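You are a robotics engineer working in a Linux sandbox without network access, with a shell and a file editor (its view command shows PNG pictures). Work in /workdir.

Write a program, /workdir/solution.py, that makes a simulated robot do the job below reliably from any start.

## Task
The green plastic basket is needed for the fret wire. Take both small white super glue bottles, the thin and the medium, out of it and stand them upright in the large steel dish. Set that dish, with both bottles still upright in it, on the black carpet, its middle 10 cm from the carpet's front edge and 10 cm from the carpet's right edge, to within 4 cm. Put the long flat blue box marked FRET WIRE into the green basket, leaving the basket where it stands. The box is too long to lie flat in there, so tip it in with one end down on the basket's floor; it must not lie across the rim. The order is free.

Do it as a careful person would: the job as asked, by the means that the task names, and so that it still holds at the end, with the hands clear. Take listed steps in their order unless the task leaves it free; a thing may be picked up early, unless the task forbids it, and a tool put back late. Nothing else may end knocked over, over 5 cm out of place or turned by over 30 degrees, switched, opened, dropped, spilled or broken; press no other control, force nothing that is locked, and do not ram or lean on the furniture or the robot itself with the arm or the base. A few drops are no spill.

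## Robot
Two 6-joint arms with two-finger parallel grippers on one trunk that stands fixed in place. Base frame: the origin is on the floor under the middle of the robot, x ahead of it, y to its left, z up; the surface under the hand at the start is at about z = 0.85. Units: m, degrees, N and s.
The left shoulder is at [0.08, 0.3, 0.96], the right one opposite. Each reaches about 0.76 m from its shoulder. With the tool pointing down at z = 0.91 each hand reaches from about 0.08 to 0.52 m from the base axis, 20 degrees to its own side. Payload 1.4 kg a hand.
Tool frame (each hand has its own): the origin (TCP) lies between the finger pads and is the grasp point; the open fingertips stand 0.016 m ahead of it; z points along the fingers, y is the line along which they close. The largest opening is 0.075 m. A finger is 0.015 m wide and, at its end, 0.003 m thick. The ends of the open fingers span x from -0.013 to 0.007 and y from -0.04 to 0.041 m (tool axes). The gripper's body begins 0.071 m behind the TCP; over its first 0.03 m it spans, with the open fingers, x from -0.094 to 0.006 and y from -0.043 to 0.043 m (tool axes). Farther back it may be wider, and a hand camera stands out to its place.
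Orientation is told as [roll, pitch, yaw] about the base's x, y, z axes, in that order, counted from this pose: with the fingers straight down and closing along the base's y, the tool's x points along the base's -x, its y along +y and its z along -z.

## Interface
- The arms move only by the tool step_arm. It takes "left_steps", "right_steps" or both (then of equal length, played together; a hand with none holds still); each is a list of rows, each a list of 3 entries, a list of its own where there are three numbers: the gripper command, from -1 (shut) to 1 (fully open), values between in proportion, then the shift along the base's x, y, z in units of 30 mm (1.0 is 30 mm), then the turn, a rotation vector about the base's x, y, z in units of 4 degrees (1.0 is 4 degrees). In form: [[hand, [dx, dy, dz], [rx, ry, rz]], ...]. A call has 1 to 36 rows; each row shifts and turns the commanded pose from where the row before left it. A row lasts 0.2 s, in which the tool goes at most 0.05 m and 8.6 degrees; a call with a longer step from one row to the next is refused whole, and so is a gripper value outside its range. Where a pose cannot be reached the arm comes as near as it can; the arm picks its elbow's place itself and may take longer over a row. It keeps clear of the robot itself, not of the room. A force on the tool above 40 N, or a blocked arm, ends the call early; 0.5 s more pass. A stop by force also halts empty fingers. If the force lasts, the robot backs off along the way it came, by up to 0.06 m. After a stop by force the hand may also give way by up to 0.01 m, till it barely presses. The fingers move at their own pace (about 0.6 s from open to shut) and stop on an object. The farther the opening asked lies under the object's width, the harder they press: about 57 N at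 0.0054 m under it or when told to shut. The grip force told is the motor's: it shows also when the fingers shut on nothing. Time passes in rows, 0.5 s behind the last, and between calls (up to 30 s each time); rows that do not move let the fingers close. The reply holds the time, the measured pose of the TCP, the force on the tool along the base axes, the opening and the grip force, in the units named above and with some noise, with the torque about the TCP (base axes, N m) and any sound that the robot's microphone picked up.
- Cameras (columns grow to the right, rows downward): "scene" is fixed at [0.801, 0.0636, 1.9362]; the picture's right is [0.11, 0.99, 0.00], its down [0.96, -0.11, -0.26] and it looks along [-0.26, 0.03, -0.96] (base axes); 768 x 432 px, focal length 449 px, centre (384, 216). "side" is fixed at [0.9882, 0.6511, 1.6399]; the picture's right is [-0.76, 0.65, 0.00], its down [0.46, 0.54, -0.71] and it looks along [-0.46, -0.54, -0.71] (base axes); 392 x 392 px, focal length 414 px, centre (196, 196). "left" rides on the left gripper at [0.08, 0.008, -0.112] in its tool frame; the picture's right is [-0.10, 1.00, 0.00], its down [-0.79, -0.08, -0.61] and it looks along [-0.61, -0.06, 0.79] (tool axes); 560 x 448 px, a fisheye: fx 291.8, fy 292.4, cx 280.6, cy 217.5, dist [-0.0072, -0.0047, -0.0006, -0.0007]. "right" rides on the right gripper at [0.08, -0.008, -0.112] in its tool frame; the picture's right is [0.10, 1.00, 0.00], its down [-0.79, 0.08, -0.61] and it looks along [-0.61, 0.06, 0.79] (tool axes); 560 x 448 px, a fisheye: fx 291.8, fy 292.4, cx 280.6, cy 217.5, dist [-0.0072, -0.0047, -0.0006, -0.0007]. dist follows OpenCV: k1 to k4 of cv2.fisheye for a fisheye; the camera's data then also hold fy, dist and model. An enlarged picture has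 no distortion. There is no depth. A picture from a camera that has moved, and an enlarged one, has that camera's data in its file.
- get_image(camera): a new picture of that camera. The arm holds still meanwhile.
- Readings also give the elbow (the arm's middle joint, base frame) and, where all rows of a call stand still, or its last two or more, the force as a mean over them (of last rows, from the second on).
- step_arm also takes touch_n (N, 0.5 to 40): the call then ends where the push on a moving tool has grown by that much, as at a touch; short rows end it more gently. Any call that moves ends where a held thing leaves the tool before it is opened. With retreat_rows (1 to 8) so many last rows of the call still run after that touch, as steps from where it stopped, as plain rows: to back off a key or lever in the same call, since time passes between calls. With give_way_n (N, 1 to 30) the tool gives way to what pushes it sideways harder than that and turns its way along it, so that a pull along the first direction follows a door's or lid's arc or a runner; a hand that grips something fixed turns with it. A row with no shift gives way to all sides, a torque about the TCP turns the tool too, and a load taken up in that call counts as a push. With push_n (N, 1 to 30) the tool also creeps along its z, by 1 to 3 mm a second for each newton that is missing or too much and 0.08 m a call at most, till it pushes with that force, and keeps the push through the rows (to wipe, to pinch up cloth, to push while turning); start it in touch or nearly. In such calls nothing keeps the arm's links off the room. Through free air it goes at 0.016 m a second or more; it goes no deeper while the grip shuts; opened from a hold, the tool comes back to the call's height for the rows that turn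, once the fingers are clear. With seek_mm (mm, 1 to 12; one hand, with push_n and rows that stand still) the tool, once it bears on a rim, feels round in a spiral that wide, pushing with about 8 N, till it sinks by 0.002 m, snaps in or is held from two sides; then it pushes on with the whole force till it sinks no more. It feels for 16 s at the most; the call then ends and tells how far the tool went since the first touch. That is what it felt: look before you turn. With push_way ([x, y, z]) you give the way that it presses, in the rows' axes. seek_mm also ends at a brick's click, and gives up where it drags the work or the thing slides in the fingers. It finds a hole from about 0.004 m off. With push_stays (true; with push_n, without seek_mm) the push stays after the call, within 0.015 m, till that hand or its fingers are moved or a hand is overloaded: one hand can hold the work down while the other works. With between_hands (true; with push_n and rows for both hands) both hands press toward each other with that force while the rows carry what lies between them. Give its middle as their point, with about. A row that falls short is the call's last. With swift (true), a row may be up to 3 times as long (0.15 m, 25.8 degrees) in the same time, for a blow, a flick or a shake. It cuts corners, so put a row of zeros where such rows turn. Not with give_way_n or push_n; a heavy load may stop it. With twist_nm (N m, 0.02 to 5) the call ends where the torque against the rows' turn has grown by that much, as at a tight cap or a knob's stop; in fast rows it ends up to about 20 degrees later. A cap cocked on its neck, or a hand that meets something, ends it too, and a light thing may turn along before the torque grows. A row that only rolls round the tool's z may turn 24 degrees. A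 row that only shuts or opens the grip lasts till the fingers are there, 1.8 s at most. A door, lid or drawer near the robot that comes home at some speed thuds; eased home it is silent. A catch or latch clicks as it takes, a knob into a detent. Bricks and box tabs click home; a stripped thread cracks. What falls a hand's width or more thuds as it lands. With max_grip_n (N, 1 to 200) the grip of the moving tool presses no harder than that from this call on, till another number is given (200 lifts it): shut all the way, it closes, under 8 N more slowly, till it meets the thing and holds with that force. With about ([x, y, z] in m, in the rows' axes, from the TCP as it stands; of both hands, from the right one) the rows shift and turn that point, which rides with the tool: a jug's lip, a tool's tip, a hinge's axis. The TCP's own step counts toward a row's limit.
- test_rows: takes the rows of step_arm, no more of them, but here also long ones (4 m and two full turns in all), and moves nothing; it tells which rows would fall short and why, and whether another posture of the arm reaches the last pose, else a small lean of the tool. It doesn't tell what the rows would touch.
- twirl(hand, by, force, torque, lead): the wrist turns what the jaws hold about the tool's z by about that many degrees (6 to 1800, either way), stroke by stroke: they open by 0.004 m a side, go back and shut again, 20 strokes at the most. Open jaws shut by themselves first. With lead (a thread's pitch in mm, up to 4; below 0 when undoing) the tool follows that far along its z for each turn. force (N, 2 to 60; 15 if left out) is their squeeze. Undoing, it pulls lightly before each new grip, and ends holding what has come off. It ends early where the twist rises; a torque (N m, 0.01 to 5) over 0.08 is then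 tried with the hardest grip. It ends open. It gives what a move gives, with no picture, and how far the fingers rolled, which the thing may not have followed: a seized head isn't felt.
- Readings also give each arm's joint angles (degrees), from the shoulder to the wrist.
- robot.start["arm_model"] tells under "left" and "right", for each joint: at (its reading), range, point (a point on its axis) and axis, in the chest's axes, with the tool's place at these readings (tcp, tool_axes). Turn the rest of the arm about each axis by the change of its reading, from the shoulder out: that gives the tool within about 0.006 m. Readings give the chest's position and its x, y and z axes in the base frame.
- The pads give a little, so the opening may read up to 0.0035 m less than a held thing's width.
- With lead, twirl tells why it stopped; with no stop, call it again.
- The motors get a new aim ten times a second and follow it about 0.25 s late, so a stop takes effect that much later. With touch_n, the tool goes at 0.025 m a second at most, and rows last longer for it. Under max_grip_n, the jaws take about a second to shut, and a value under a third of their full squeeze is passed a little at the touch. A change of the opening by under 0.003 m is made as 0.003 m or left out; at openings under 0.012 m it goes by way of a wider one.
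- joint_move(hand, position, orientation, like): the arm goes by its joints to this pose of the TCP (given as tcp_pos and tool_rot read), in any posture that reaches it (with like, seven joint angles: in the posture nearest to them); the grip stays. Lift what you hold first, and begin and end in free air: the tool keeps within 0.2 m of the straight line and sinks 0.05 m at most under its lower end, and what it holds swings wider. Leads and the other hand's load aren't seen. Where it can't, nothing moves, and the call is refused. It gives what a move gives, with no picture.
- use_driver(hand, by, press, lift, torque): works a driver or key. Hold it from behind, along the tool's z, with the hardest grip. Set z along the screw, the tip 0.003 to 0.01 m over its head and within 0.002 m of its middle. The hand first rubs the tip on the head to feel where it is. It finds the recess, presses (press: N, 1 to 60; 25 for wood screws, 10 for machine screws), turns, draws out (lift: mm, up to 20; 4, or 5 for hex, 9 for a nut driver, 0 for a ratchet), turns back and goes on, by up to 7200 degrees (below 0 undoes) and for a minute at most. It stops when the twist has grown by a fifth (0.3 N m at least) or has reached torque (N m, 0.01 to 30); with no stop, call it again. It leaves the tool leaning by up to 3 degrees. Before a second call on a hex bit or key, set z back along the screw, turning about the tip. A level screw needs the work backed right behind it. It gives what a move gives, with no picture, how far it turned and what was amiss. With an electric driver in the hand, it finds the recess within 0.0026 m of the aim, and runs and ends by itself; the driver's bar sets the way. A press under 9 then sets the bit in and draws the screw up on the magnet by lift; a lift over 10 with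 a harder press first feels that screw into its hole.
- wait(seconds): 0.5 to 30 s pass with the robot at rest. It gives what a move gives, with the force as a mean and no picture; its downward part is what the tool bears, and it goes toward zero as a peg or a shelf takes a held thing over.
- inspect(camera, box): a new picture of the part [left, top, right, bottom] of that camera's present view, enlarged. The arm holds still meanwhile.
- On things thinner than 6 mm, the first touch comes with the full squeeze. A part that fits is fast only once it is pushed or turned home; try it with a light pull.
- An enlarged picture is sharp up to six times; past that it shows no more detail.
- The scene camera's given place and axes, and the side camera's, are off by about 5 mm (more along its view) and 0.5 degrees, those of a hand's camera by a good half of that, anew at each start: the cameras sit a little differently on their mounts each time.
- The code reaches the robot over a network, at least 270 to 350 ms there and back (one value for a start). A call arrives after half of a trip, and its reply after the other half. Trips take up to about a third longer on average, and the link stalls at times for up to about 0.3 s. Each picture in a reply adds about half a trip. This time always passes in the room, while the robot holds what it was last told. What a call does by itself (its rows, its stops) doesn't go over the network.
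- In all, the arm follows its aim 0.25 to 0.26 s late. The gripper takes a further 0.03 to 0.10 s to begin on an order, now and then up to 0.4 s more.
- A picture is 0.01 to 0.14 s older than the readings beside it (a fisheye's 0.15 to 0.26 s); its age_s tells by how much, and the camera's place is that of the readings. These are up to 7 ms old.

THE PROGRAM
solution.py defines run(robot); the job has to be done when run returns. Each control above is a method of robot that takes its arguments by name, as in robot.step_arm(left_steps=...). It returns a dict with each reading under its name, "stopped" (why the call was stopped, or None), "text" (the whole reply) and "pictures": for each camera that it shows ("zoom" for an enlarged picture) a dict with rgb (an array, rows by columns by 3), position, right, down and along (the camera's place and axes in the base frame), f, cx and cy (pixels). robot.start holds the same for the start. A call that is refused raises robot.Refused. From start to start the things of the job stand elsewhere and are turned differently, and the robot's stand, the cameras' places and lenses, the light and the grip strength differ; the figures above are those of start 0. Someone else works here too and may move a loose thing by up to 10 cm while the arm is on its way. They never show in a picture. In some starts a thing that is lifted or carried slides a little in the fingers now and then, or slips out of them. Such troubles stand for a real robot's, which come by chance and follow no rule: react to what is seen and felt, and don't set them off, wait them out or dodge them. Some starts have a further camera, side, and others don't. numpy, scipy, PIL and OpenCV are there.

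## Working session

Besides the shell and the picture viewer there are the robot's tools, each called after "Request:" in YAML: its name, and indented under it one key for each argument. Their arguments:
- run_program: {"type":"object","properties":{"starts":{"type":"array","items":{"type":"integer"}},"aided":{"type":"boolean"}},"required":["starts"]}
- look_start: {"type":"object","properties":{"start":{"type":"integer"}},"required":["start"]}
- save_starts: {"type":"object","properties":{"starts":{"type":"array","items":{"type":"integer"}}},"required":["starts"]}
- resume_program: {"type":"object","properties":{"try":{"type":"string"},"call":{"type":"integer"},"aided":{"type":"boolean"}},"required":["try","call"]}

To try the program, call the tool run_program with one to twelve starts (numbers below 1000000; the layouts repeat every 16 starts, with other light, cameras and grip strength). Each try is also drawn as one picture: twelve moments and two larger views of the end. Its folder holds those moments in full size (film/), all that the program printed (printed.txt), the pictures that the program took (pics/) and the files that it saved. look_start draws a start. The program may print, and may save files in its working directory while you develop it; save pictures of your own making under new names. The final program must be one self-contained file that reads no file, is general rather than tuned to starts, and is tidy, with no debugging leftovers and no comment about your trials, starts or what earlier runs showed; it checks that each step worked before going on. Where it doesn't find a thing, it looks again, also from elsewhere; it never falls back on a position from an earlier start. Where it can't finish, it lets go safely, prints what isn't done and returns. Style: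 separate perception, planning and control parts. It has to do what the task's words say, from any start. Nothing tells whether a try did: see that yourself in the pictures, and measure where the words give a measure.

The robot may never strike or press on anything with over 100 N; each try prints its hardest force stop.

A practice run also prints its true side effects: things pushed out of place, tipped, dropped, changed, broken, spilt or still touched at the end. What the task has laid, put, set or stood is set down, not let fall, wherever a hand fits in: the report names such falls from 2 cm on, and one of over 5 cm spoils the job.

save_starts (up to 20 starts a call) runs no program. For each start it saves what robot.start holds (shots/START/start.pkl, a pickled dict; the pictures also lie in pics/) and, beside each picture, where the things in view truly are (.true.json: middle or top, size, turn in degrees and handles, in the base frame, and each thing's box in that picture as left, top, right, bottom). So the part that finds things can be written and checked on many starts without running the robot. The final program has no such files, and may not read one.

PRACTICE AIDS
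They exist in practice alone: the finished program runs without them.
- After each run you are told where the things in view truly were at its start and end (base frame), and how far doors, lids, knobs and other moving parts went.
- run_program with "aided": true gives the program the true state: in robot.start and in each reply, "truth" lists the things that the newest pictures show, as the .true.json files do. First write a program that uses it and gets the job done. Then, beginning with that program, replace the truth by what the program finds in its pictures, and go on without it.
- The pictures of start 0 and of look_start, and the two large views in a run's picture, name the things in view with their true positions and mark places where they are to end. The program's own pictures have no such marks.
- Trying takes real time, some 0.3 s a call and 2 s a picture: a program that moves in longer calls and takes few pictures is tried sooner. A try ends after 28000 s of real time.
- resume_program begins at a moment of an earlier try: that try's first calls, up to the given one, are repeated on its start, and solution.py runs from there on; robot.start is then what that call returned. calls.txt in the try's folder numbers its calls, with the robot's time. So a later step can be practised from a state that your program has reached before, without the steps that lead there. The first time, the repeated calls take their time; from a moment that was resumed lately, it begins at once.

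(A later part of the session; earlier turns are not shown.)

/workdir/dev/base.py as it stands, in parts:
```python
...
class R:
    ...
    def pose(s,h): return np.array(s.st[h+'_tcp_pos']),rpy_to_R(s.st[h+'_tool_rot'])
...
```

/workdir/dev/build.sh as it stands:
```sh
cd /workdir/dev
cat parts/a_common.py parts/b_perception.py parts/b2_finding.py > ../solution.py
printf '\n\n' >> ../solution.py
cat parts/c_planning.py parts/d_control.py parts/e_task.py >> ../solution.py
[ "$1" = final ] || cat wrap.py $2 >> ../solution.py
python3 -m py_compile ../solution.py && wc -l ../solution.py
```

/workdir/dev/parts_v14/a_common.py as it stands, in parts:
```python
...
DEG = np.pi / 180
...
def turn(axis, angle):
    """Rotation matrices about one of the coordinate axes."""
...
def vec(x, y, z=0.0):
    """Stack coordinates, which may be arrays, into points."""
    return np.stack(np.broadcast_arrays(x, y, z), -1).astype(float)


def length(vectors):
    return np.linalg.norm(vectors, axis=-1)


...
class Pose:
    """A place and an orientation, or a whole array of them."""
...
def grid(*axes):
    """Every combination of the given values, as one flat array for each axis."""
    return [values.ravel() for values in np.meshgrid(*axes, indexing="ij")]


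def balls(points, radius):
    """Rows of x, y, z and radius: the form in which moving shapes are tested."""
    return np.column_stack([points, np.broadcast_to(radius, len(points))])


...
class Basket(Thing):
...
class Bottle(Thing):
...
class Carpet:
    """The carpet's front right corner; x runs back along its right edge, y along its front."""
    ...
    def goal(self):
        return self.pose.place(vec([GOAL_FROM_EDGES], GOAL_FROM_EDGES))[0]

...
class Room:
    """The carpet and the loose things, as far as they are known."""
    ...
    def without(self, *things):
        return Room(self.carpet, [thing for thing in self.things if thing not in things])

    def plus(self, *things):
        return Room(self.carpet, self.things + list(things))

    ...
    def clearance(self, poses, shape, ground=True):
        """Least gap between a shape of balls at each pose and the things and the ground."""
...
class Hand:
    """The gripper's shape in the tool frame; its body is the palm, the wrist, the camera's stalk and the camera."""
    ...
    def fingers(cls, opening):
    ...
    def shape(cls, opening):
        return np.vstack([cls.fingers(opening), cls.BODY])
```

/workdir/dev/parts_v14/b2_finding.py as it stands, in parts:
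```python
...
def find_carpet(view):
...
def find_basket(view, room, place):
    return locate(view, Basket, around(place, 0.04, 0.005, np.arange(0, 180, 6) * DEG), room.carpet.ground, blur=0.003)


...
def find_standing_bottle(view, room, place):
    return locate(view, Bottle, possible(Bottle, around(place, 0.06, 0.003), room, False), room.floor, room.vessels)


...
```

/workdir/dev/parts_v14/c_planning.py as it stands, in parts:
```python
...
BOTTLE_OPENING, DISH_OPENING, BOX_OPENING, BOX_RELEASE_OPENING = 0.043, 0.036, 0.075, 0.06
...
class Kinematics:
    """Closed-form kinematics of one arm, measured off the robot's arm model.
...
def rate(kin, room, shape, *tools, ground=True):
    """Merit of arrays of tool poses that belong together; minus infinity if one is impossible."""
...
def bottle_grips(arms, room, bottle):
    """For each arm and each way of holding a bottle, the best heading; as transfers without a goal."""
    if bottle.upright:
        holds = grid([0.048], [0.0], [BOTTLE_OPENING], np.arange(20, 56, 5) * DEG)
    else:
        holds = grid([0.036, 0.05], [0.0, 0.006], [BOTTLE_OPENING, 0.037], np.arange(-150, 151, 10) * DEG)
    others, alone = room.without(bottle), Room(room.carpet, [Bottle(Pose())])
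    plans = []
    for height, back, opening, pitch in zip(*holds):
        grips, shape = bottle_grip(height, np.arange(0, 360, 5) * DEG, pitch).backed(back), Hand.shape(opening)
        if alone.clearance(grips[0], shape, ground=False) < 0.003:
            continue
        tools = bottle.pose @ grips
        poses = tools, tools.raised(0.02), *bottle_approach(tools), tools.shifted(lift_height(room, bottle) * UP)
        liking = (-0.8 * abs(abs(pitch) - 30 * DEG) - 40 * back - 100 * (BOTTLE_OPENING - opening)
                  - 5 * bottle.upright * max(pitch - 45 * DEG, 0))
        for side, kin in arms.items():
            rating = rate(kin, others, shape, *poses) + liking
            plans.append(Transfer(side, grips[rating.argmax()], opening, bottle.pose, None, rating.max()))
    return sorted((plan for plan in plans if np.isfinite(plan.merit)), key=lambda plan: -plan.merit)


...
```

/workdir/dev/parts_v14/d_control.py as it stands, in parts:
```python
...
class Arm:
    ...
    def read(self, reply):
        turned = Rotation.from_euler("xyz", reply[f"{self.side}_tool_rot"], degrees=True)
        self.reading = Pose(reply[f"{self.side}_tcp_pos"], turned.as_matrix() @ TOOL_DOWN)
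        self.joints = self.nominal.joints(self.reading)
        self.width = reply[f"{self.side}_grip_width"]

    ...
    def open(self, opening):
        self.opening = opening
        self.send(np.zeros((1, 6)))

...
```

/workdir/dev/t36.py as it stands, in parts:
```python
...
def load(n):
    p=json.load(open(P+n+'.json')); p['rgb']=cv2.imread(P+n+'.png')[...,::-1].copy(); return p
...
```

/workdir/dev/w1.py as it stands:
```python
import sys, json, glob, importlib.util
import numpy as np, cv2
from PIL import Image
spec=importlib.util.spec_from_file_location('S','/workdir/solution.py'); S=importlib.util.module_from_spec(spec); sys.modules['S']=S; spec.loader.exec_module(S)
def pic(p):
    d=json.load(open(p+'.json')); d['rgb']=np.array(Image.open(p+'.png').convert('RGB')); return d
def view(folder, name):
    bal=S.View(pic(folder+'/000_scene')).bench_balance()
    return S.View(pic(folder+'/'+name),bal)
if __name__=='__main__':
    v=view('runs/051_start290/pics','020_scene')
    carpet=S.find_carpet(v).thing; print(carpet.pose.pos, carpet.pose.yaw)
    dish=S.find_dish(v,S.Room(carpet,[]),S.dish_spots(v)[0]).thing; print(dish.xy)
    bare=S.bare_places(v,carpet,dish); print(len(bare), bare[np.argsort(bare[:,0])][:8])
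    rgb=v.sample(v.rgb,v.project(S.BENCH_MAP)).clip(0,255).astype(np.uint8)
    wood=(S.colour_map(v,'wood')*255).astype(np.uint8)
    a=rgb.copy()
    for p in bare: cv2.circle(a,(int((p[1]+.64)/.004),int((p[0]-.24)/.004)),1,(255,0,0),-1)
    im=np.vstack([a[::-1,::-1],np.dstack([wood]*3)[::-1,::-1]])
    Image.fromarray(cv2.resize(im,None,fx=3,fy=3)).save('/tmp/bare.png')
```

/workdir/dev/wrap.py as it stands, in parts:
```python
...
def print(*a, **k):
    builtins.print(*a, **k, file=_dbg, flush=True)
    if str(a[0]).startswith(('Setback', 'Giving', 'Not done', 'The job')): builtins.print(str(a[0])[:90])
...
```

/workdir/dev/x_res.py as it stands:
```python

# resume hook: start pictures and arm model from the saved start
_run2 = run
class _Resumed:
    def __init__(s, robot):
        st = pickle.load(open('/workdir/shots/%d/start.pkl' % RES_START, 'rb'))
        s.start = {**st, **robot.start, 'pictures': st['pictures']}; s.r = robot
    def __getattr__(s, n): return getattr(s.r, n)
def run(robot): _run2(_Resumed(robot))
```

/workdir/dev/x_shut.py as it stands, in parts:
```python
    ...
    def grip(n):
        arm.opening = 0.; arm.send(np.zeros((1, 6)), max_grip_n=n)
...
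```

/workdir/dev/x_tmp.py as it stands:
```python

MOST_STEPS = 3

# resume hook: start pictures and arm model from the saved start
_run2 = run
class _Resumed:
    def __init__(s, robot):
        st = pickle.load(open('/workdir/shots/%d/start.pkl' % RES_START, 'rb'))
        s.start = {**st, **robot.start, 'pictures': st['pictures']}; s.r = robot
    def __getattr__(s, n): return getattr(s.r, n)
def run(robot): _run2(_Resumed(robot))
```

```bash
cd /workdir && cat > dev/w5.py <<'EOF'
import sys; sys.path.insert(0,'dev')
from w1 import *
import pickle
np.set_printoptions(precision=3,suppress=True,linewidth=200)
st=pickle.load(open('shots/0/start.pkl','rb'))
arms={s:S.Kinematics(st['arm_model'][s],np.array(st['chest position'])) for s in ('left','right')}
F='runs/053_start306/pics'
carpet=S.find_carpet(view(F,'006_scene')).thing
rooms=[]
for name in '099 121 143 163 187 208 265 307 456 477'.split():
    v=view(F,name+'_zoom'); room=S.Room(carpet,[])
    b=S.find_basket(v,room,S.vec(.51,0,.85)).thing; room=room.plus(b)
    bo=S.find_standing_bottle(v,room,b.pose.pos).thing; room=room.plus(bo)
    loc=(bo.pose.pos-b.pose.pos)@b.pose.rot
    plans=S.bottle_grips(arms,room,bo); p=plans[0]; t=p.start@p.grip
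    print(name,b.xy,'yaw %.0f'%np.degrees(b.pose.yaw),'local',loc[:2],'gaps',.062-.014-abs(loc[0]),.047-.014-abs(loc[1]))
    print('    ',p.side,'merit %.1f'%p.merit,'clear %.4f'%room.without(bo).clearance(t,S.Hand.shape(p.opening)),'close dir',t.rot[:,1]@b.pose.rot,'tilt %.0f'%np.degrees(np.arccos(-t.rot[2,2])))
EOF
python dev/w5.py; ls shots | tr '\n' ' '
```

```text
099 [0.505 0.003] yaw 90 local [-0.03 -0.  ] gaps 0.018405897299684 0.03261400087362929
     left merit -0.5 clear 0.0113 close dir [ 0.149 -0.989 -0.   ] tilt 45
121 [0.505 0.002] yaw 90 local [-0.045 -0.019] gaps 0.0031099280249808764 0.014298538116067641
     right merit -4.3 clear 0.0012 close dir [ 1.     0.014 -0.   ] tilt 35
143 [0.503 0.002] yaw 92 local [-0.047 -0.019] gaps 0.0007157015200019295 0.013748594757942299
     right merit -3.1 clear 0.0033 close dir [ 0.999 -0.035 -0.   ] tilt 35
163 [0.503 0.003] yaw 92 local [-0.047 -0.019] gaps 0.0006772368308521626 0.013727333264998701
     right merit -3.1 clear 0.0033 close dir [ 0.999  0.05  -0.   ] tilt 35
187 [0.503 0.001] yaw 91 local [-0.047 -0.019] gaps 0.0007901907882425022 0.013739326112988164
     right merit -3.2 clear 0.0032 close dir [ 0.999  0.048 -0.   ] tilt 35
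208 [0.5   0.001] yaw 95 local [-0.047 -0.02 ] gaps 0.0007119448504962489 0.013122329790081603
     right merit -2.9 clear 0.0037 close dir [ 1.    -0.009 -0.   ] tilt 35
265 [0.499 0.004] yaw 96 local [-0.047 -0.02 ] gaps 0.0006055914202614116 0.013457963108845897
     right merit -3.0 clear 0.0035 close dir [ 1.    -0.024 -0.   ] tilt 35
307 [0.493 0.002] yaw 102 local [-0.047 -0.021] gaps 0.0009443035830841232 0.012081489353848923
     right merit -3.2 clear 0.0030 close dir [ 0.999  0.054 -0.   ] tilt 30
456 [ 0.486 -0.002] yaw 109 local [-0.047 -0.022] gaps 0.0009263011978641461 0.010591358711727342
     right merit -3.0 clear 0.0034 close dir [1.    0.022 0.   ] tilt 30
477 [0.529 0.024] yaw 79 local [-0.042  0.014] gaps 0.005604471958897801 0.019120108679839255
     right merit -6.3 clear -0.0004 close dir [0.051 0.999 0.   ] tilt 35
0 1 10 11 12 13 14 15 2 268 280 3 4 5 6 7 8 9 
```

Request:
save_starts:
  starts: [306]

```text
shots/306: start.pkl, pics/000_scene.true.json, pics/000_right.true.json, pics/000_left.true.json, pics/000_side.true.json
```

```bash
cd /workdir && cp dev/parts/c_planning.py /tmp/c_old.py && python - <<'EOF'
def sub(path, old, new):
    s=open(path).read(); assert s.count(old)==1,(path,old,s.count(old)); open(path,'w').write(s.replace(old,new))
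sub('dev/parts/c_planning.py','''    """For each arm and each way of holding a bottle, the best heading; as transfers without a goal."""
    if bottle.upright:
        holds = grid([0.048], [0.0], [BOTTLE_OPENING], np.arange(20, 56, 5) * DEG)
    else:
        holds = grid([0.036, 0.05], [0.0, 0.006], [BOTTLE_OPENING, 0.037], np.arange(-150, 151, 10) * DEG)
    others, alone = room.without(bottle), Room(room.carpet, [Bottle(Pose())])
    plans = []
''','''    """For each arm and each way of holding a bottle, the best heading; as transfers without a goal.

    The fingers must be clear when open, and must not shut on a wall that stands beside the bottle.
    """
    others, alone = room.without(bottle), Room(room.carpet, [Bottle(Pose())])
    if not bottle.upright:
        holds = grid([0.036, 0.05], [0.0, 0.006], [BOTTLE_OPENING, 0.037], np.arange(-150, 151, 10) * DEG)
    elif others.clearance(bottle.pose, balls(vec([0.0], 0, 0.046), Bottle.LENGTH / 2), ground=False) < 0.012:
        holds = grid(*CRAMPED, np.arange(20, 56, 5) * DEG)
    else:
        holds = grid([0.048], [0.0], [BOTTLE_OPENING], np.arange(20, 56, 5) * DEG)
    plans = []
''')
sub('dev/parts/c_planning.py','''        for side, kin in arms.items():
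            rating = rate(kin, others, shape, *poses) + liking
''','''        pinched = 6000 * np.minimum(others.clearance(tools, Hand.fingers(Bottle.LENGTH), ground=False), 0)
        for side, kin in arms.items():
            rating = rate(kin, others, shape, *poses) + liking + pinched
''')
EOF
sh dev/build.sh final; cat > dev/w6.py <<'EOF'
import sys; sys.path.insert(0,'dev')
from w1 import *
import pickle
np.set_printoptions(precision=1,suppress=True,linewidth=200)
st=pickle.load(open('shots/0/start.pkl','rb'))
arms={s:S.Kinematics(st['arm_model'][s],np.array(st['chest position'])) for s in ('left','right')}
carpet=S.Carpet(S.Pose([.63,.03,.856]))
b=S.Basket(S.Pose([.503,.002,.85],S.turn(2,np.pi/2)))
for name,C in [('wide',([.048],[0.],[.043])),('narrow',([.048],[0.],[.043,.037])),('narrow35',([.048],[0.],[.043,.035])),('high',([.048,.055],[0.],[.043,.037])),('high+back',([.048,.055],[0.,.006],[.043,.037]))]:
    S.CRAMPED=C; print(name)
    for gx in (0.0005,.004,.009):
        row=''
        for gy in (.0005,.005,.010,.014,.02,.033):
            bo=S.Bottle(S.Pose(b.pose.pos+b.pose.rot@np.array([-(.048-gx),-(.033-gy),.004])))
            room=S.Room(carpet,[b,bo]); plans=S.bottle_grips(arms,room,bo)
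            if not plans: row+='   none              |'; continue
            p=plans[0]; t=p.start@p.grip; o=room.without(bo)
            d=t.rot[:,1]@b.pose.rot
            row+=' m%5.1f o%4.1f s%4.1f a%3.0f %d h%d|'%(p.merit,1e3*o.clearance(t,S.Hand.shape(p.opening)),1e3*o.clearance(t,S.Hand.fingers(.028)),np.degrees(np.arctan(d[1]/d[0])),p.opening*1e3,p.grip.pos[2]*1e3)
        print(' ',row)
EOF
python dev/w6.py
```

```text
2148 ../solution.py
wide
   m-24.5 o 2.7 s-3.5 a  0 43 h48| m-23.8 o 4.0 s-3.5 a  0 43 h48| m-23.8 o 4.0 s-3.5 a  0 43 h48| m-17.3 o-1.7 s-1.0 a-85 43 h48| m -9.2 o-0.3 s-0.3 a 90 43 h48| m -5.7 o 0.3 s 0.3 a 90 43 h48|
   m-32.9 o-1.0 s-4.2 a -5 43 h48| m-30.1 o-4.3 s-2.2 a-50 43 h48| m-17.2 o-4.2 s 1.2 a-80 43 h48| m -8.6 o-0.9 s 0.6 a-80 43 h48| m -4.7 o 1.8 s 2.5 a-85 43 h48| m -3.6 o 3.8 s 3.8 a 90 43 h48|
   m-21.2 o-5.4 s 0.1 a-10 43 h48| m-15.6 o-3.8 s 0.8 a-20 43 h48| m-12.7 o-2.8 s 2.8 a-50 43 h48| m -5.7 o 0.1 s 3.3 a-65 43 h48| m -2.9 o 4.5 s 6.9 a-80 43 h48| m -1.6 o 8.8 s 8.8 a 90 43 h48|
narrow
   m-24.5 o 2.7 s-3.5 a  0 43 h48| m-23.8 o 4.0 s-3.5 a  0 43 h48| m-23.8 o 4.0 s-3.5 a  0 43 h48| m-15.9 o-2.4 s-0.3 a 90 37 h48| m -9.2 o-0.3 s-0.3 a 90 43 h48| m -5.7 o 0.3 s 0.3 a 90 43 h48|
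   m-32.9 o-1.0 s-4.2 a -5 43 h48| m-28.8 o-3.5 s-2.1 a-65 37 h48| m-11.7 o-2.0 s 0.2 a-75 37 h48| m -6.0 o 0.5 s 1.2 a-80 37 h48| m -4.7 o 1.8 s 2.5 a-85 43 h48| m -3.6 o 3.8 s 3.8 a 90 43 h48|
   m-16.1 o-3.7 s 0.5 a -5 37 h48| m-13.4 o-2.6 s 0.2 a-20 37 h48| m -7.0 o-0.5 s 2.8 a-50 37 h48| m -4.5 o 2.1 s 4.0 a-65 37 h48| m -2.8 o 6.2 s 6.9 a-80 37 h48| m -1.6 o 8.8 s 8.8 a 90 43 h48|
narrow35
   m-24.5 o 2.7 s-3.5 a  0 43 h48| m-23.8 o 4.0 s-3.5 a  0 43 h48| m-23.8 o 4.0 s-3.5 a  0 43 h48| m-13.4 o-1.4 s-0.3 a 90 35 h48| m -9.2 o-0.3 s-0.3 a 90 43 h48| m -5.7 o 0.3 s 0.3 a 90 43 h48|
   m-32.9 o-1.0 s-4.2 a -5 43 h48| m-28.4 o-3.7 s-1.8 a-70 35 h48| m -9.3 o-1.0 s 0.2 a-75 35 h48| m -6.0 o 1.6 s 2.5 a-85 35 h48| m -4.7 o 1.8 s 2.5 a-85 43 h48| m -3.6 o 3.8 s 3.8 a 90 43 h48|
   m-13.5 o-2.8 s 0.5 a -5 35 h48| m-11.0 o-1.7 s 0.2 a-20 35 h48| m -5.9 o 0.1 s 2.8 a-50 35 h48| m -4.3 o 2.8 s 4.8 a-70 35 h48| m -2.9 o 7.2 s 7.5 a-85 35 h48| m -1.6 o 8.8 s 8.8 a 90 43 h48|
high
   m-24.0 o 0.6 s-3.2 a 15 43 h55| m-23.8 o 4.0 s-3.5 a  0 43 h48| m-18.4 o-1.9 s-1.2 a 80 37 h55| m-10.7 o-0.3 s-0.3 a 90 37 h55| m -9.2 o-0.3 s-0.3 a 90 43 h48| m -5.7 o 0.3 s 0.3 a 90 43 h48|
   m-24.6 o-0.3 s-3.0 a -5 43 h55| m-24.3 o-0.3 s-3.0 a -5 43 h55| m -9.6 o-1.2 s 1.2 a-80 37 h55| m -5.9 o 1.5 s 1.8 a-85 37 h55| m -4.7 o 2.8 s 3.2 a 90 43 h55| m -3.6 o 3.8 s 3.8 a 90 43 h48|
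   m-13.2 o-2.7 s 0.5 a -5 37 h55| m-12.1 o-2.3 s 2.1 a-10 37 h55| m -6.7 o-0.4 s 2.8 a-50 37 h55| m -4.3 o 2.5 s 4.8 a-70 37 h55| m -2.8 o 6.2 s 6.9 a-80 37 h48| m -1.6 o 8.8 s 8.8 a 90 43 h48|
high+back
   m-20.9 o 0.1 s-2.6 a 70 43 h59| m-17.0 o-3.0 s-0.3 a-70 37 h58| m -6.8 o-0.1 s 1.1 a-75 37 h58| m -5.5 o 0.7 s 2.3 a-80 43 h58| m -4.3 o 2.9 s 3.5 a-85 43 h51| m -3.4 o 4.9 s 4.9 a 90 43 h51|
   m-22.1 o-3.1 s-1.2 a-25 37 h58| m-13.3 o-2.8 s-0.0 a-60 43 h59| m -5.8 o 0.4 s 2.8 a-65 37 h59| m -4.1 o 3.6 s 4.9 a-75 37 h52| m -3.0 o 5.9 s 7.0 a-85 43 h58| m -2.1 o 8.4 s 8.4 a 90 43 h51|
   m -9.1 o-0.8 s 0.8 a-15 37 h58| m -6.0 o 0.1 s 2.9 a-30 37 h59| m -4.7 o 2.1 s 5.6 a-50 37 h52| m -3.4 o 4.7 s 6.9 a-60 37 h59| m -1.9 o 8.8 s 9.9 a-75 37 h52| m -0.9 o11.7 s12.4 a-85 43 h52|
```

```bash
cd /workdir && python - <<'EOF'
def sub(path, old, new):
    s=open(path).read(); assert s.count(old)==1,(path,old,s.count(old)); open(path,'w').write(s.replace(old,new))
sub('dev/parts/c_planning.py','6000 * np.minimum(others.clearance(tools, Hand.fingers(Bottle.LENGTH), ground=False), 0)','12000 * np.minimum(others.clearance(tools, Hand.fingers(Bottle.LENGTH), ground=False), 0)')
sub('dev/w6.py',"[('wide',([.048],[0.],[.043])),('narrow',([.048],[0.],[.043,.037])),('narrow35',([.048],[0.],[.043,.035])),('high',([.048,.055],[0.],[.043,.037])),('high+back',([.048,.055],[0.,.006],[.043,.037]))]","[('a',([.05],[0.,.006],[.043,.037])),('b',([.048],[0.,.005,.01],[.043,.037])),('c',([.048],[0.,.008],[.043,.036]))]")
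sub('dev/w6.py',"h%d|'%(","h%d b%d t%d|'%(")
sub('dev/w6.py',"p.grip.pos[2]*1e3)","p.grip.pos[2]*1e3,1e3*S.length(p.grip.pos[:2]),np.degrees(np.arccos(-t.rot[2,2])))")
EOF
sh dev/build.sh final; python dev/w6.py
```

```text
2148 ../solution.py
a
   m-41.3 o-1.8 s-2.5 a 30 43 h53 b4 t50| m-22.5 o-4.4 s-0.3 a-70 37 h53 b4 t54| m -6.9 o-0.1 s 1.1 a-75 37 h53 b4 t50| m -5.5 o 0.6 s 2.3 a-80 43 h53 b4 t50| m -4.4 o 2.9 s 3.5 a-85 43 h53 b4 t50| m -3.5 o 4.9 s 4.9 a 90 43 h53 b4 t50|
   m-30.8 o-3.6 s-1.2 a-20 37 h53 b4 t54| m-14.0 o-2.9 s 0.6 a-50 37 h54 b3 t40| m -5.8 o 0.4 s 2.8 a-65 37 h54 b4 t45| m -4.1 o 3.6 s 4.9 a-75 37 h54 b4 t45| m -3.2 o 6.6 s 7.0 a-85 37 h53 b4 t50| m -2.1 o 8.4 s 8.4 a 90 43 h53 b4 t50|
   m -9.3 o-1.2 s 0.3 a-20 37 h54 b4 t45| m -6.0 o 0.0 s 2.9 a-30 37 h54 b4 t45| m -4.7 o 2.1 s 5.6 a-50 37 h54 b3 t40| m -3.5 o 4.5 s 7.3 a-60 37 h54 b3 t40| m -1.9 o 8.8 s 9.9 a-75 37 h54 b4 t45| m -1.0 o11.7 s12.4 a-85 43 h54 b4 t45|
b
   m-30.8 o-2.6 s-1.5 a-45 43 h55 b6 t40| m-13.4 o-2.5 s 0.1 a-55 37 h55 b6 t40| m -5.6 o 0.9 s 3.0 a-70 37 h55 b7 t45| m -4.3 o 4.1 s 5.3 a-80 37 h54 b7 t50| m -3.4 o 5.1 s 6.6 a-85 43 h54 b7 t50| m -2.4 o 7.9 s 7.9 a 90 43 h54 b7 t50|
   m-13.5 o-2.9 s 0.3 a-30 43 h55 b7 t45| m -9.3 o-1.2 s 2.0 a-45 37 h55 b6 t40| m -5.2 o 1.6 s 5.4 a-65 37 h55 b7 t45| m -3.5 o 4.9 s 6.5 a-70 37 h55 b7 t45| m -2.5 o 7.2 s 8.8 a-80 43 h54 b7 t50| m -1.5 o11.4 s11.4 a 90 43 h54 b7 t50|
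   m -6.1 o 0.1 s 2.0 a-25 37 h55 b6 t40| m -5.0 o 1.9 s 4.5 a-35 37 h55 b7 t45| m -3.9 o 3.8 s 7.0 a-45 37 h55 b6 t40| m -2.9 o 6.0 s 8.6 a-55 37 h55 b6 t40| m -1.7 o 8.1 s11.5 a-70 43 h55 b7 t45| m -0.8 o12.3 s13.9 a-80 43 h55 b7 t45|
c
   m-38.2 o-2.4 s-2.1 a 40 43 h53 b6 t50| m-15.3 o-3.1 s 0.4 a-65 36 h53 b6 t50| m -6.0 o 0.3 s 1.7 a-70 36 h53 b5 t45| m -4.9 o 3.1 s 3.8 a-80 36 h53 b6 t50| m -3.6 o 4.4 s 5.1 a-85 43 h53 b6 t50| m -2.9 o 6.4 s 6.4 a 90 43 h53 b6 t50|
   m-19.8 o-3.6 s-0.4 a-30 43 h53 b5 t45| m-10.8 o-1.7 s 1.4 a-50 36 h54 b5 t40| m -5.3 o 1.4 s 4.1 a-65 36 h53 b5 t45| m -3.8 o 4.4 s 6.3 a-75 36 h53 b5 t45| m -2.7 o 6.2 s 7.5 a-80 43 h53 b5 t45| m -1.8 o 9.9 s 9.9 a 90 43 h53 b6 t50|
   m -6.6 o-0.1 s 1.7 a-20 36 h53 b5 t45| m -5.4 o 1.2 s 3.5 a-35 36 h54 b5 t40| m -4.2 o 3.3 s 6.4 a-50 36 h54 b5 t40| m -3.1 o 5.6 s 8.4 a-60 36 h54 b5 t40| m -1.7 o10.3 s11.3 a-75 36 h53 b5 t45| m -0.8 o13.1 s13.8 a-85 43 h53 b5 t45|
```

```bash
cd /workdir && python - <<'EOF'
def sub(path, old, new):
    s=open(path).read(); assert s.count(old)==1,(path,old,s.count(old)); open(path,'w').write(s.replace(old,new))
sub('dev/parts/c_planning.py','''    if not bottle.upright:
        holds = grid([0.036, 0.05], [0.0, 0.006], [BOTTLE_OPENING, 0.037], np.arange(-150, 151, 10) * DEG)
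    elif others.clearance(bottle.pose, balls(vec([0.0], 0, 0.046), Bottle.LENGTH / 2), ground=False) < 0.012:
        holds = grid(*CRAMPED, np.arange(20, 56, 5) * DEG)
''','''    cramped = others.clearance(bottle.pose, balls(vec(0, 0, [0.046]), Bottle.LENGTH / 2), ground=False) < 0.012
    if not bottle.upright:
        holds = grid([0.036, 0.05], [0.0, 0.006], [BOTTLE_OPENING, 0.037], np.arange(-150, 151, 10) * DEG)
    elif cramped:
        holds = grid([0.048], [0.0, 0.005, 0.01], [BOTTLE_OPENING, 0.037], np.arange(20, 56, 5) * DEG)
''')
EOF
(echo; echo "MOST_STEPS = 2"; echo "RES_START = 306"; cat dev/x_res.py) > dev/x_tmp.py; sh dev/build.sh x x_tmp.py; diff /tmp/c_old.py dev/parts/c_planning.py
```

```text
2252 ../solution.py
206,210c206,209
<     """For each arm and each way of holding a bottle, the best heading; as transfers without a goal."""
<     if bottle.upright:
<         holds = grid([0.048], [0.0], [BOTTLE_OPENING], np.arange(20, 56, 5) * DEG)
<     else:
<         holds = grid([0.036, 0.05], [0.0, 0.006], [BOTTLE_OPENING, 0.037], np.arange(-150, 151, 10) * DEG)
---
>     """For each arm and each way of holding a bottle, the best heading; as transfers without a goal.
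> 
>     The fingers must be clear when open, and must not shut on a wall that stands beside the bottle.
>     """
211a211,217
>     cramped = others.clearance(bottle.pose, balls(vec(0, 0, [0.046]), Bottle.LENGTH / 2), ground=False) < 0.012
>     if not bottle.upright:
>         holds = grid([0.036, 0.05], [0.0, 0.006], [BOTTLE_OPENING, 0.037], np.arange(-150, 151, 10) * DEG)
>     elif cramped:
>         holds = grid([0.048], [0.0, 0.005, 0.01], [BOTTLE_OPENING, 0.037], np.arange(20, 56, 5) * DEG)
>     else:
>         holds = grid([0.048], [0.0], [BOTTLE_OPENING], np.arange(20, 56, 5) * DEG)
220a227
>         pinched = 12000 * np.minimum(others.clearance(tools, Hand.fingers(Bottle.LENGTH), ground=False), 0)
222c229
<             rating = rate(kin, others, shape, *poses) + liking
---
>             rating = rate(kin, others, shape, *poses) + liking + pinched
```

Request:
resume_program:
  try: "053_start306"
  call: 115
  aided: true

```text
start 306: the program ran to its end; ended at 436 s after 75 calls; force stops 0; side effects: none; picture: runs/055_start306/film.png
truly, at the start (base frame, m): thin super glue bottle middle [0.502, 0.019, 0.883], turned -90.0 degrees; parts dish top [0.521, -0.212, 0.864], turned 84.0 degrees; medium super glue bottle middle [0.502, -0.041, 0.883], turned -90.0 degrees; steel parts dish middle [0.521, -0.212, 0.871], turned 84.0 degrees; black bench carpet top [0.79, 0.25, 0.856], turned -90.0 degrees; fret wire box middle [0.428, 0.27, 0.857], turned 156.0 degrees; used battery box middle [0.502, -0.011, 0.885], turned -90.0 degrees; glue nozzle cap middle [0.502, -0.041, 0.938], turned -90.0 degrees; glue nozzle cap middle [0.502, 0.019, 0.94], turned -90.0 degrees
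truly, at the end (base frame, m): thin super glue bottle middle [0.746, 0.11, 0.899], turned -12.0 degrees; parts dish top [0.728, 0.129, 0.87], turned 87.0 degrees; medium super glue bottle middle [0.717, 0.116, 0.899], turned -34.0 degrees; steel parts dish middle [0.728, 0.129, 0.877], turned 87.0 degrees; black bench carpet top [0.79, 0.25, 0.856], turned -90.0 degrees; fret wire box middle [0.428, 0.27, 0.857], turned 156.0 degrees; used battery box middle [0.501, -0.02, 0.885], turned -86.0 degrees
truly, parts that move: multimeter dial turns from 0 (shut) to 180 (open) degrees: 0 at the start, 0 to 0 on the way, 0 at the end
Not done: the box tipped into the basket.
```

```bash
cd /workdir; cut -c1-250 runs/055_start306/debug.txt | sed 's/| fret [^|]*//'
```

```text
SURVEY call 8 bas[0.503 0.002] dis[0.57  0.446] box[0.432 0.285] bot[ 0.523 -0.044] bot[0.588 0.424] goal [0.73  0.146]
   TRUE thin [0.584 0.41 0.893] y-17 t0 | medi [0.521 -0.058 0.883] y-87 t0 | stee [0.566 0.431 0.871] y84 t0 | used [0.5 -0.011 0.885] y-88 t0
PLAN bottle left merit -4.69 open 0.037 tilt 45 [-30.  47.  47.  50. -30. -36.] -> [0.543 0.436 0.864] t0 [ 24.  31.  71.  48. -35. -45.]  cpu 5
   align bottle ok [ 5. 16. -1.] [ 2.3 -2.1 -0.6] change 17.2 q 0.91 left 0.1
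   align bottle ok [ 5. 17. -2.] [ 2.1 -2.5 -0.3] change 1.2 q 0.92 left 0.6
   width 0.0278
   TRUE shut thin [0.584 0.41 0.893] y-17 t0 | medi [0.52 -0.066 0.883] y-84 t0 | stee [0.566 0.431 0.871] y84 t0 | used [0.501 -0.02 0.885] y-86 t0
   align dish ok [ 2. 17. -2.] [ 2.6  0.8 -3. ] change 4.8 q 0.85 left 0.2
   TRUE above thin [0.584 0.41 0.893] y-17 t0 | medi [0.543 0.417 0.904] y-37 t1 | stee [0.566 0.431 0.871] y84 t0 | used [0.501 -0.02 0.885] y-86 t0
   borne at 0.0033
   TRUE down thin [0.584 0.41 0.893] y-17 t0 | medi [0.553 0.418 0.895] y-37 t2 | stee [0.566 0.431 0.871] y84 t0 | used [0.501 -0.02 0.885] y-86 t0
SURVEY call 39 bas[ 0.504 -0.007] dis[0.57  0.446] box[0.432 0.285] bot[0.588 0.424] bot[0.558 0.431] goal [0.73  0.146]
   TRUE thin [0.584 0.41 0.893] y-17 t0 | medi [0.553 0.418 0.893] y-37 t0 | stee [0.566 0.431 0.871] y84 t0 | used [0.501 -0.02 0.885] y-86 t0
PLAN dish left merit -1.66 open 0.036 tilt 44 [ 24.  28.  84.  51. -43. -92.] -> [0.725 0.148 0.856] t0 [-15.  57.  36.  47. -24. -52.] top 0.878 cpu 9
   align dish ok [ 3. 16. -1.] [ 2.7  0.2 -1.4] change 2.6 q 0.82 left 0.0
   align dish ok [ 4. 17. -0.] [ 2.8  0.1 -1.7] change 0.4 q 0.79 left 0.2
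   width 0.0035
   TRUE shut thin [0.584 0.409 0.893] y-19 t0 | medi [0.554 0.418 0.893] y-39 t0 | stee [0.566 0.43 0.871] y82 t0 | used [0.501 -0.02 0.885] y-86 t0
   TRUE above thin [0.74 0.111 0.9] y-15 t0 | medi [0.709 0.118 0.899] y-36 t0 | stee [0.721 0.131 0.877] y84 t0 | used [0.501 -0.02 0.885] y-86 t0
   borne at 0.0088
   TRUE down thin [0.744 0.11 0.902] y-14 t3 | medi [0.713 0.117 0.9] y-36 t3 | stee [0.726 0.13 0.879] y85 t3 | used [0.501 -0.02 0.885] y-86 t0
SURVEY call 75 bas[ 0.504 -0.006] dis[0.73  0.142] box[0.432 0.285] bot[0.719 0.128] bot[0.749 0.122] goal [0.73  0.146]
   TRUE thin [0.746 0.11 0.899] y-12 t0 | medi [0.717 0.116 0.899] y-34 t0 | stee [0.728 0.129 0.877] y87 t0 | used [0.501 -0.02 0.885] y-86 t0
Not done: the box tipped into the basket.
```

```bash
cd /workdir && sh dev/build.sh final && cp solution.py dev/sol_056.py && rm -rf dev/parts_v15 && cp -r dev/parts dev/parts_v15; awk 'length>120' solution.py | wc -l; grep -n CRAMPED solution.py; awk '{printf "%s:%s:%s ", $1, $2, substr($4,1,1)}' runs/053_start301/calls.txt; echo; ls runs/053_start301/pics | grep png | tr '\n' ' ' | sed 's/.png//g'
```

```text
2149 ../solution.py
0
1:2.1:s 2:4.3:s 3:9.0:s 4:13.6:s 5:13.9:g 6:14.6:i 7:15.8:i 8:16.3:i 9:40.3:s 10:48.4:s 11:49.8:s 12:50.0:g 13:53.0:s 14:53.3:g 15:55.4:s 16:56.5:s 17:58.8:s 18:60.0:s 19:62.2:s 20:64.6:s 21:70.6:s 22:70.8:g 23:73.6:s 24:75.4:s 25:76.9:s 26:78.0:s 27:79.3:s 28:80.5:s 29:81.7:s 30:83.3:s 31:84.3:s 32:85.5:s 33:88.7:s 34:94.3:s 35:94.6:g 36:95.0:i 37:96.3:i 38:96.8:i 39:100.7:s 40:108.7:s 41:111.1:s 42:111.4:g 43:114.0:s 44:115.2:s 45:115.5:g 46:117.4:s 47:119.6:s 48:122.0:s 49:124.4:s 50:131.4:s 51:131.7:g 52:134.2:s 53:136.0:s 54:137.4:s 55:138.6:s 56:139.8:s 57:141.0:s 58:142.2:s 59:143.4:s 60:145.0:s 61:146.2:s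 62:147.4:s 63:150.6:s 64:155.8:s 65:156.1:g 66:156.6:i 67:157.8:i 68:158.4:i 69:161.9:s 70:169.5:s 71:169.8:g 72:172.4:s 73:173.6:s 74:174.8:s 75:175.1:g 76:177.1:s 77:179.3:s 78:182.2:s 79:184.4:s 80:186.7:s 81:188.5:s 82:190.1:s 83:192.5:s 84:194.9:s 85:197.3:s 86:199.9:s 87:203.1:s 88:204.5:s 89:205.7:s 90:207.4:s 91:209.2:s 92:210.8:s 93:212.0:s 94:213.2:s 95:214.4:s 96:215.7:s 97:216.8:s 98:218.2:s 99:219.4:s 100:220.6:s 101:223.4:s 102:226.3:s 103:234.1:s 104:234.4:g 105:234.8:i 106:235.9:i 107:236.4:i 108:243.2:s 109:251.2:s 110:252.8:s 111:253.1:g 112:254.6:s 113:257.8:s 114:258.0:g 115:260.3:s 116:261.6:s 117:262.8:s 118:263.1:g 119:264.7:s 120:265.9:s 121:267.1:s 122:268.9:s 123:270.5:s 124:271.9:s 125:273.3:s 126:274.7:s 127:276.1:s 128:277.5:s 129:280.1:s 130:281.7:s 131:285.9:s 132:286.2:g 133:286.8:g 134:288.6:s 135:291.6:s 136:292.8:s 137:294.1:s 138:295.6:s 139:297.0:s 140:298.4:s 141:299.8:s 142:301.2:s 143:302.8:s 144:304.0:s 145:306.8:s 146:314.8:s 147:315.8:s 148:316.1:g 149:316.5:i 150:317.8:i 151:318.4:i 
000_left 000_right 000_scene 000_side 006_scene 007_zoom 008_zoom 009_zoom 015_right 017_right 028_right 045_scene 046_zoom 047_zoom 048_zoom 054_right 058_right 066_right 083_scene 084_zoom 085_zoom 086_zoom 090_right 094_right 128_scene 129_zoom 130_zoom 131_zoom 136_left 139_left 143_left 159_left 160_left 177_scene 178_zoom 179_zoom 180_zoom 
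```

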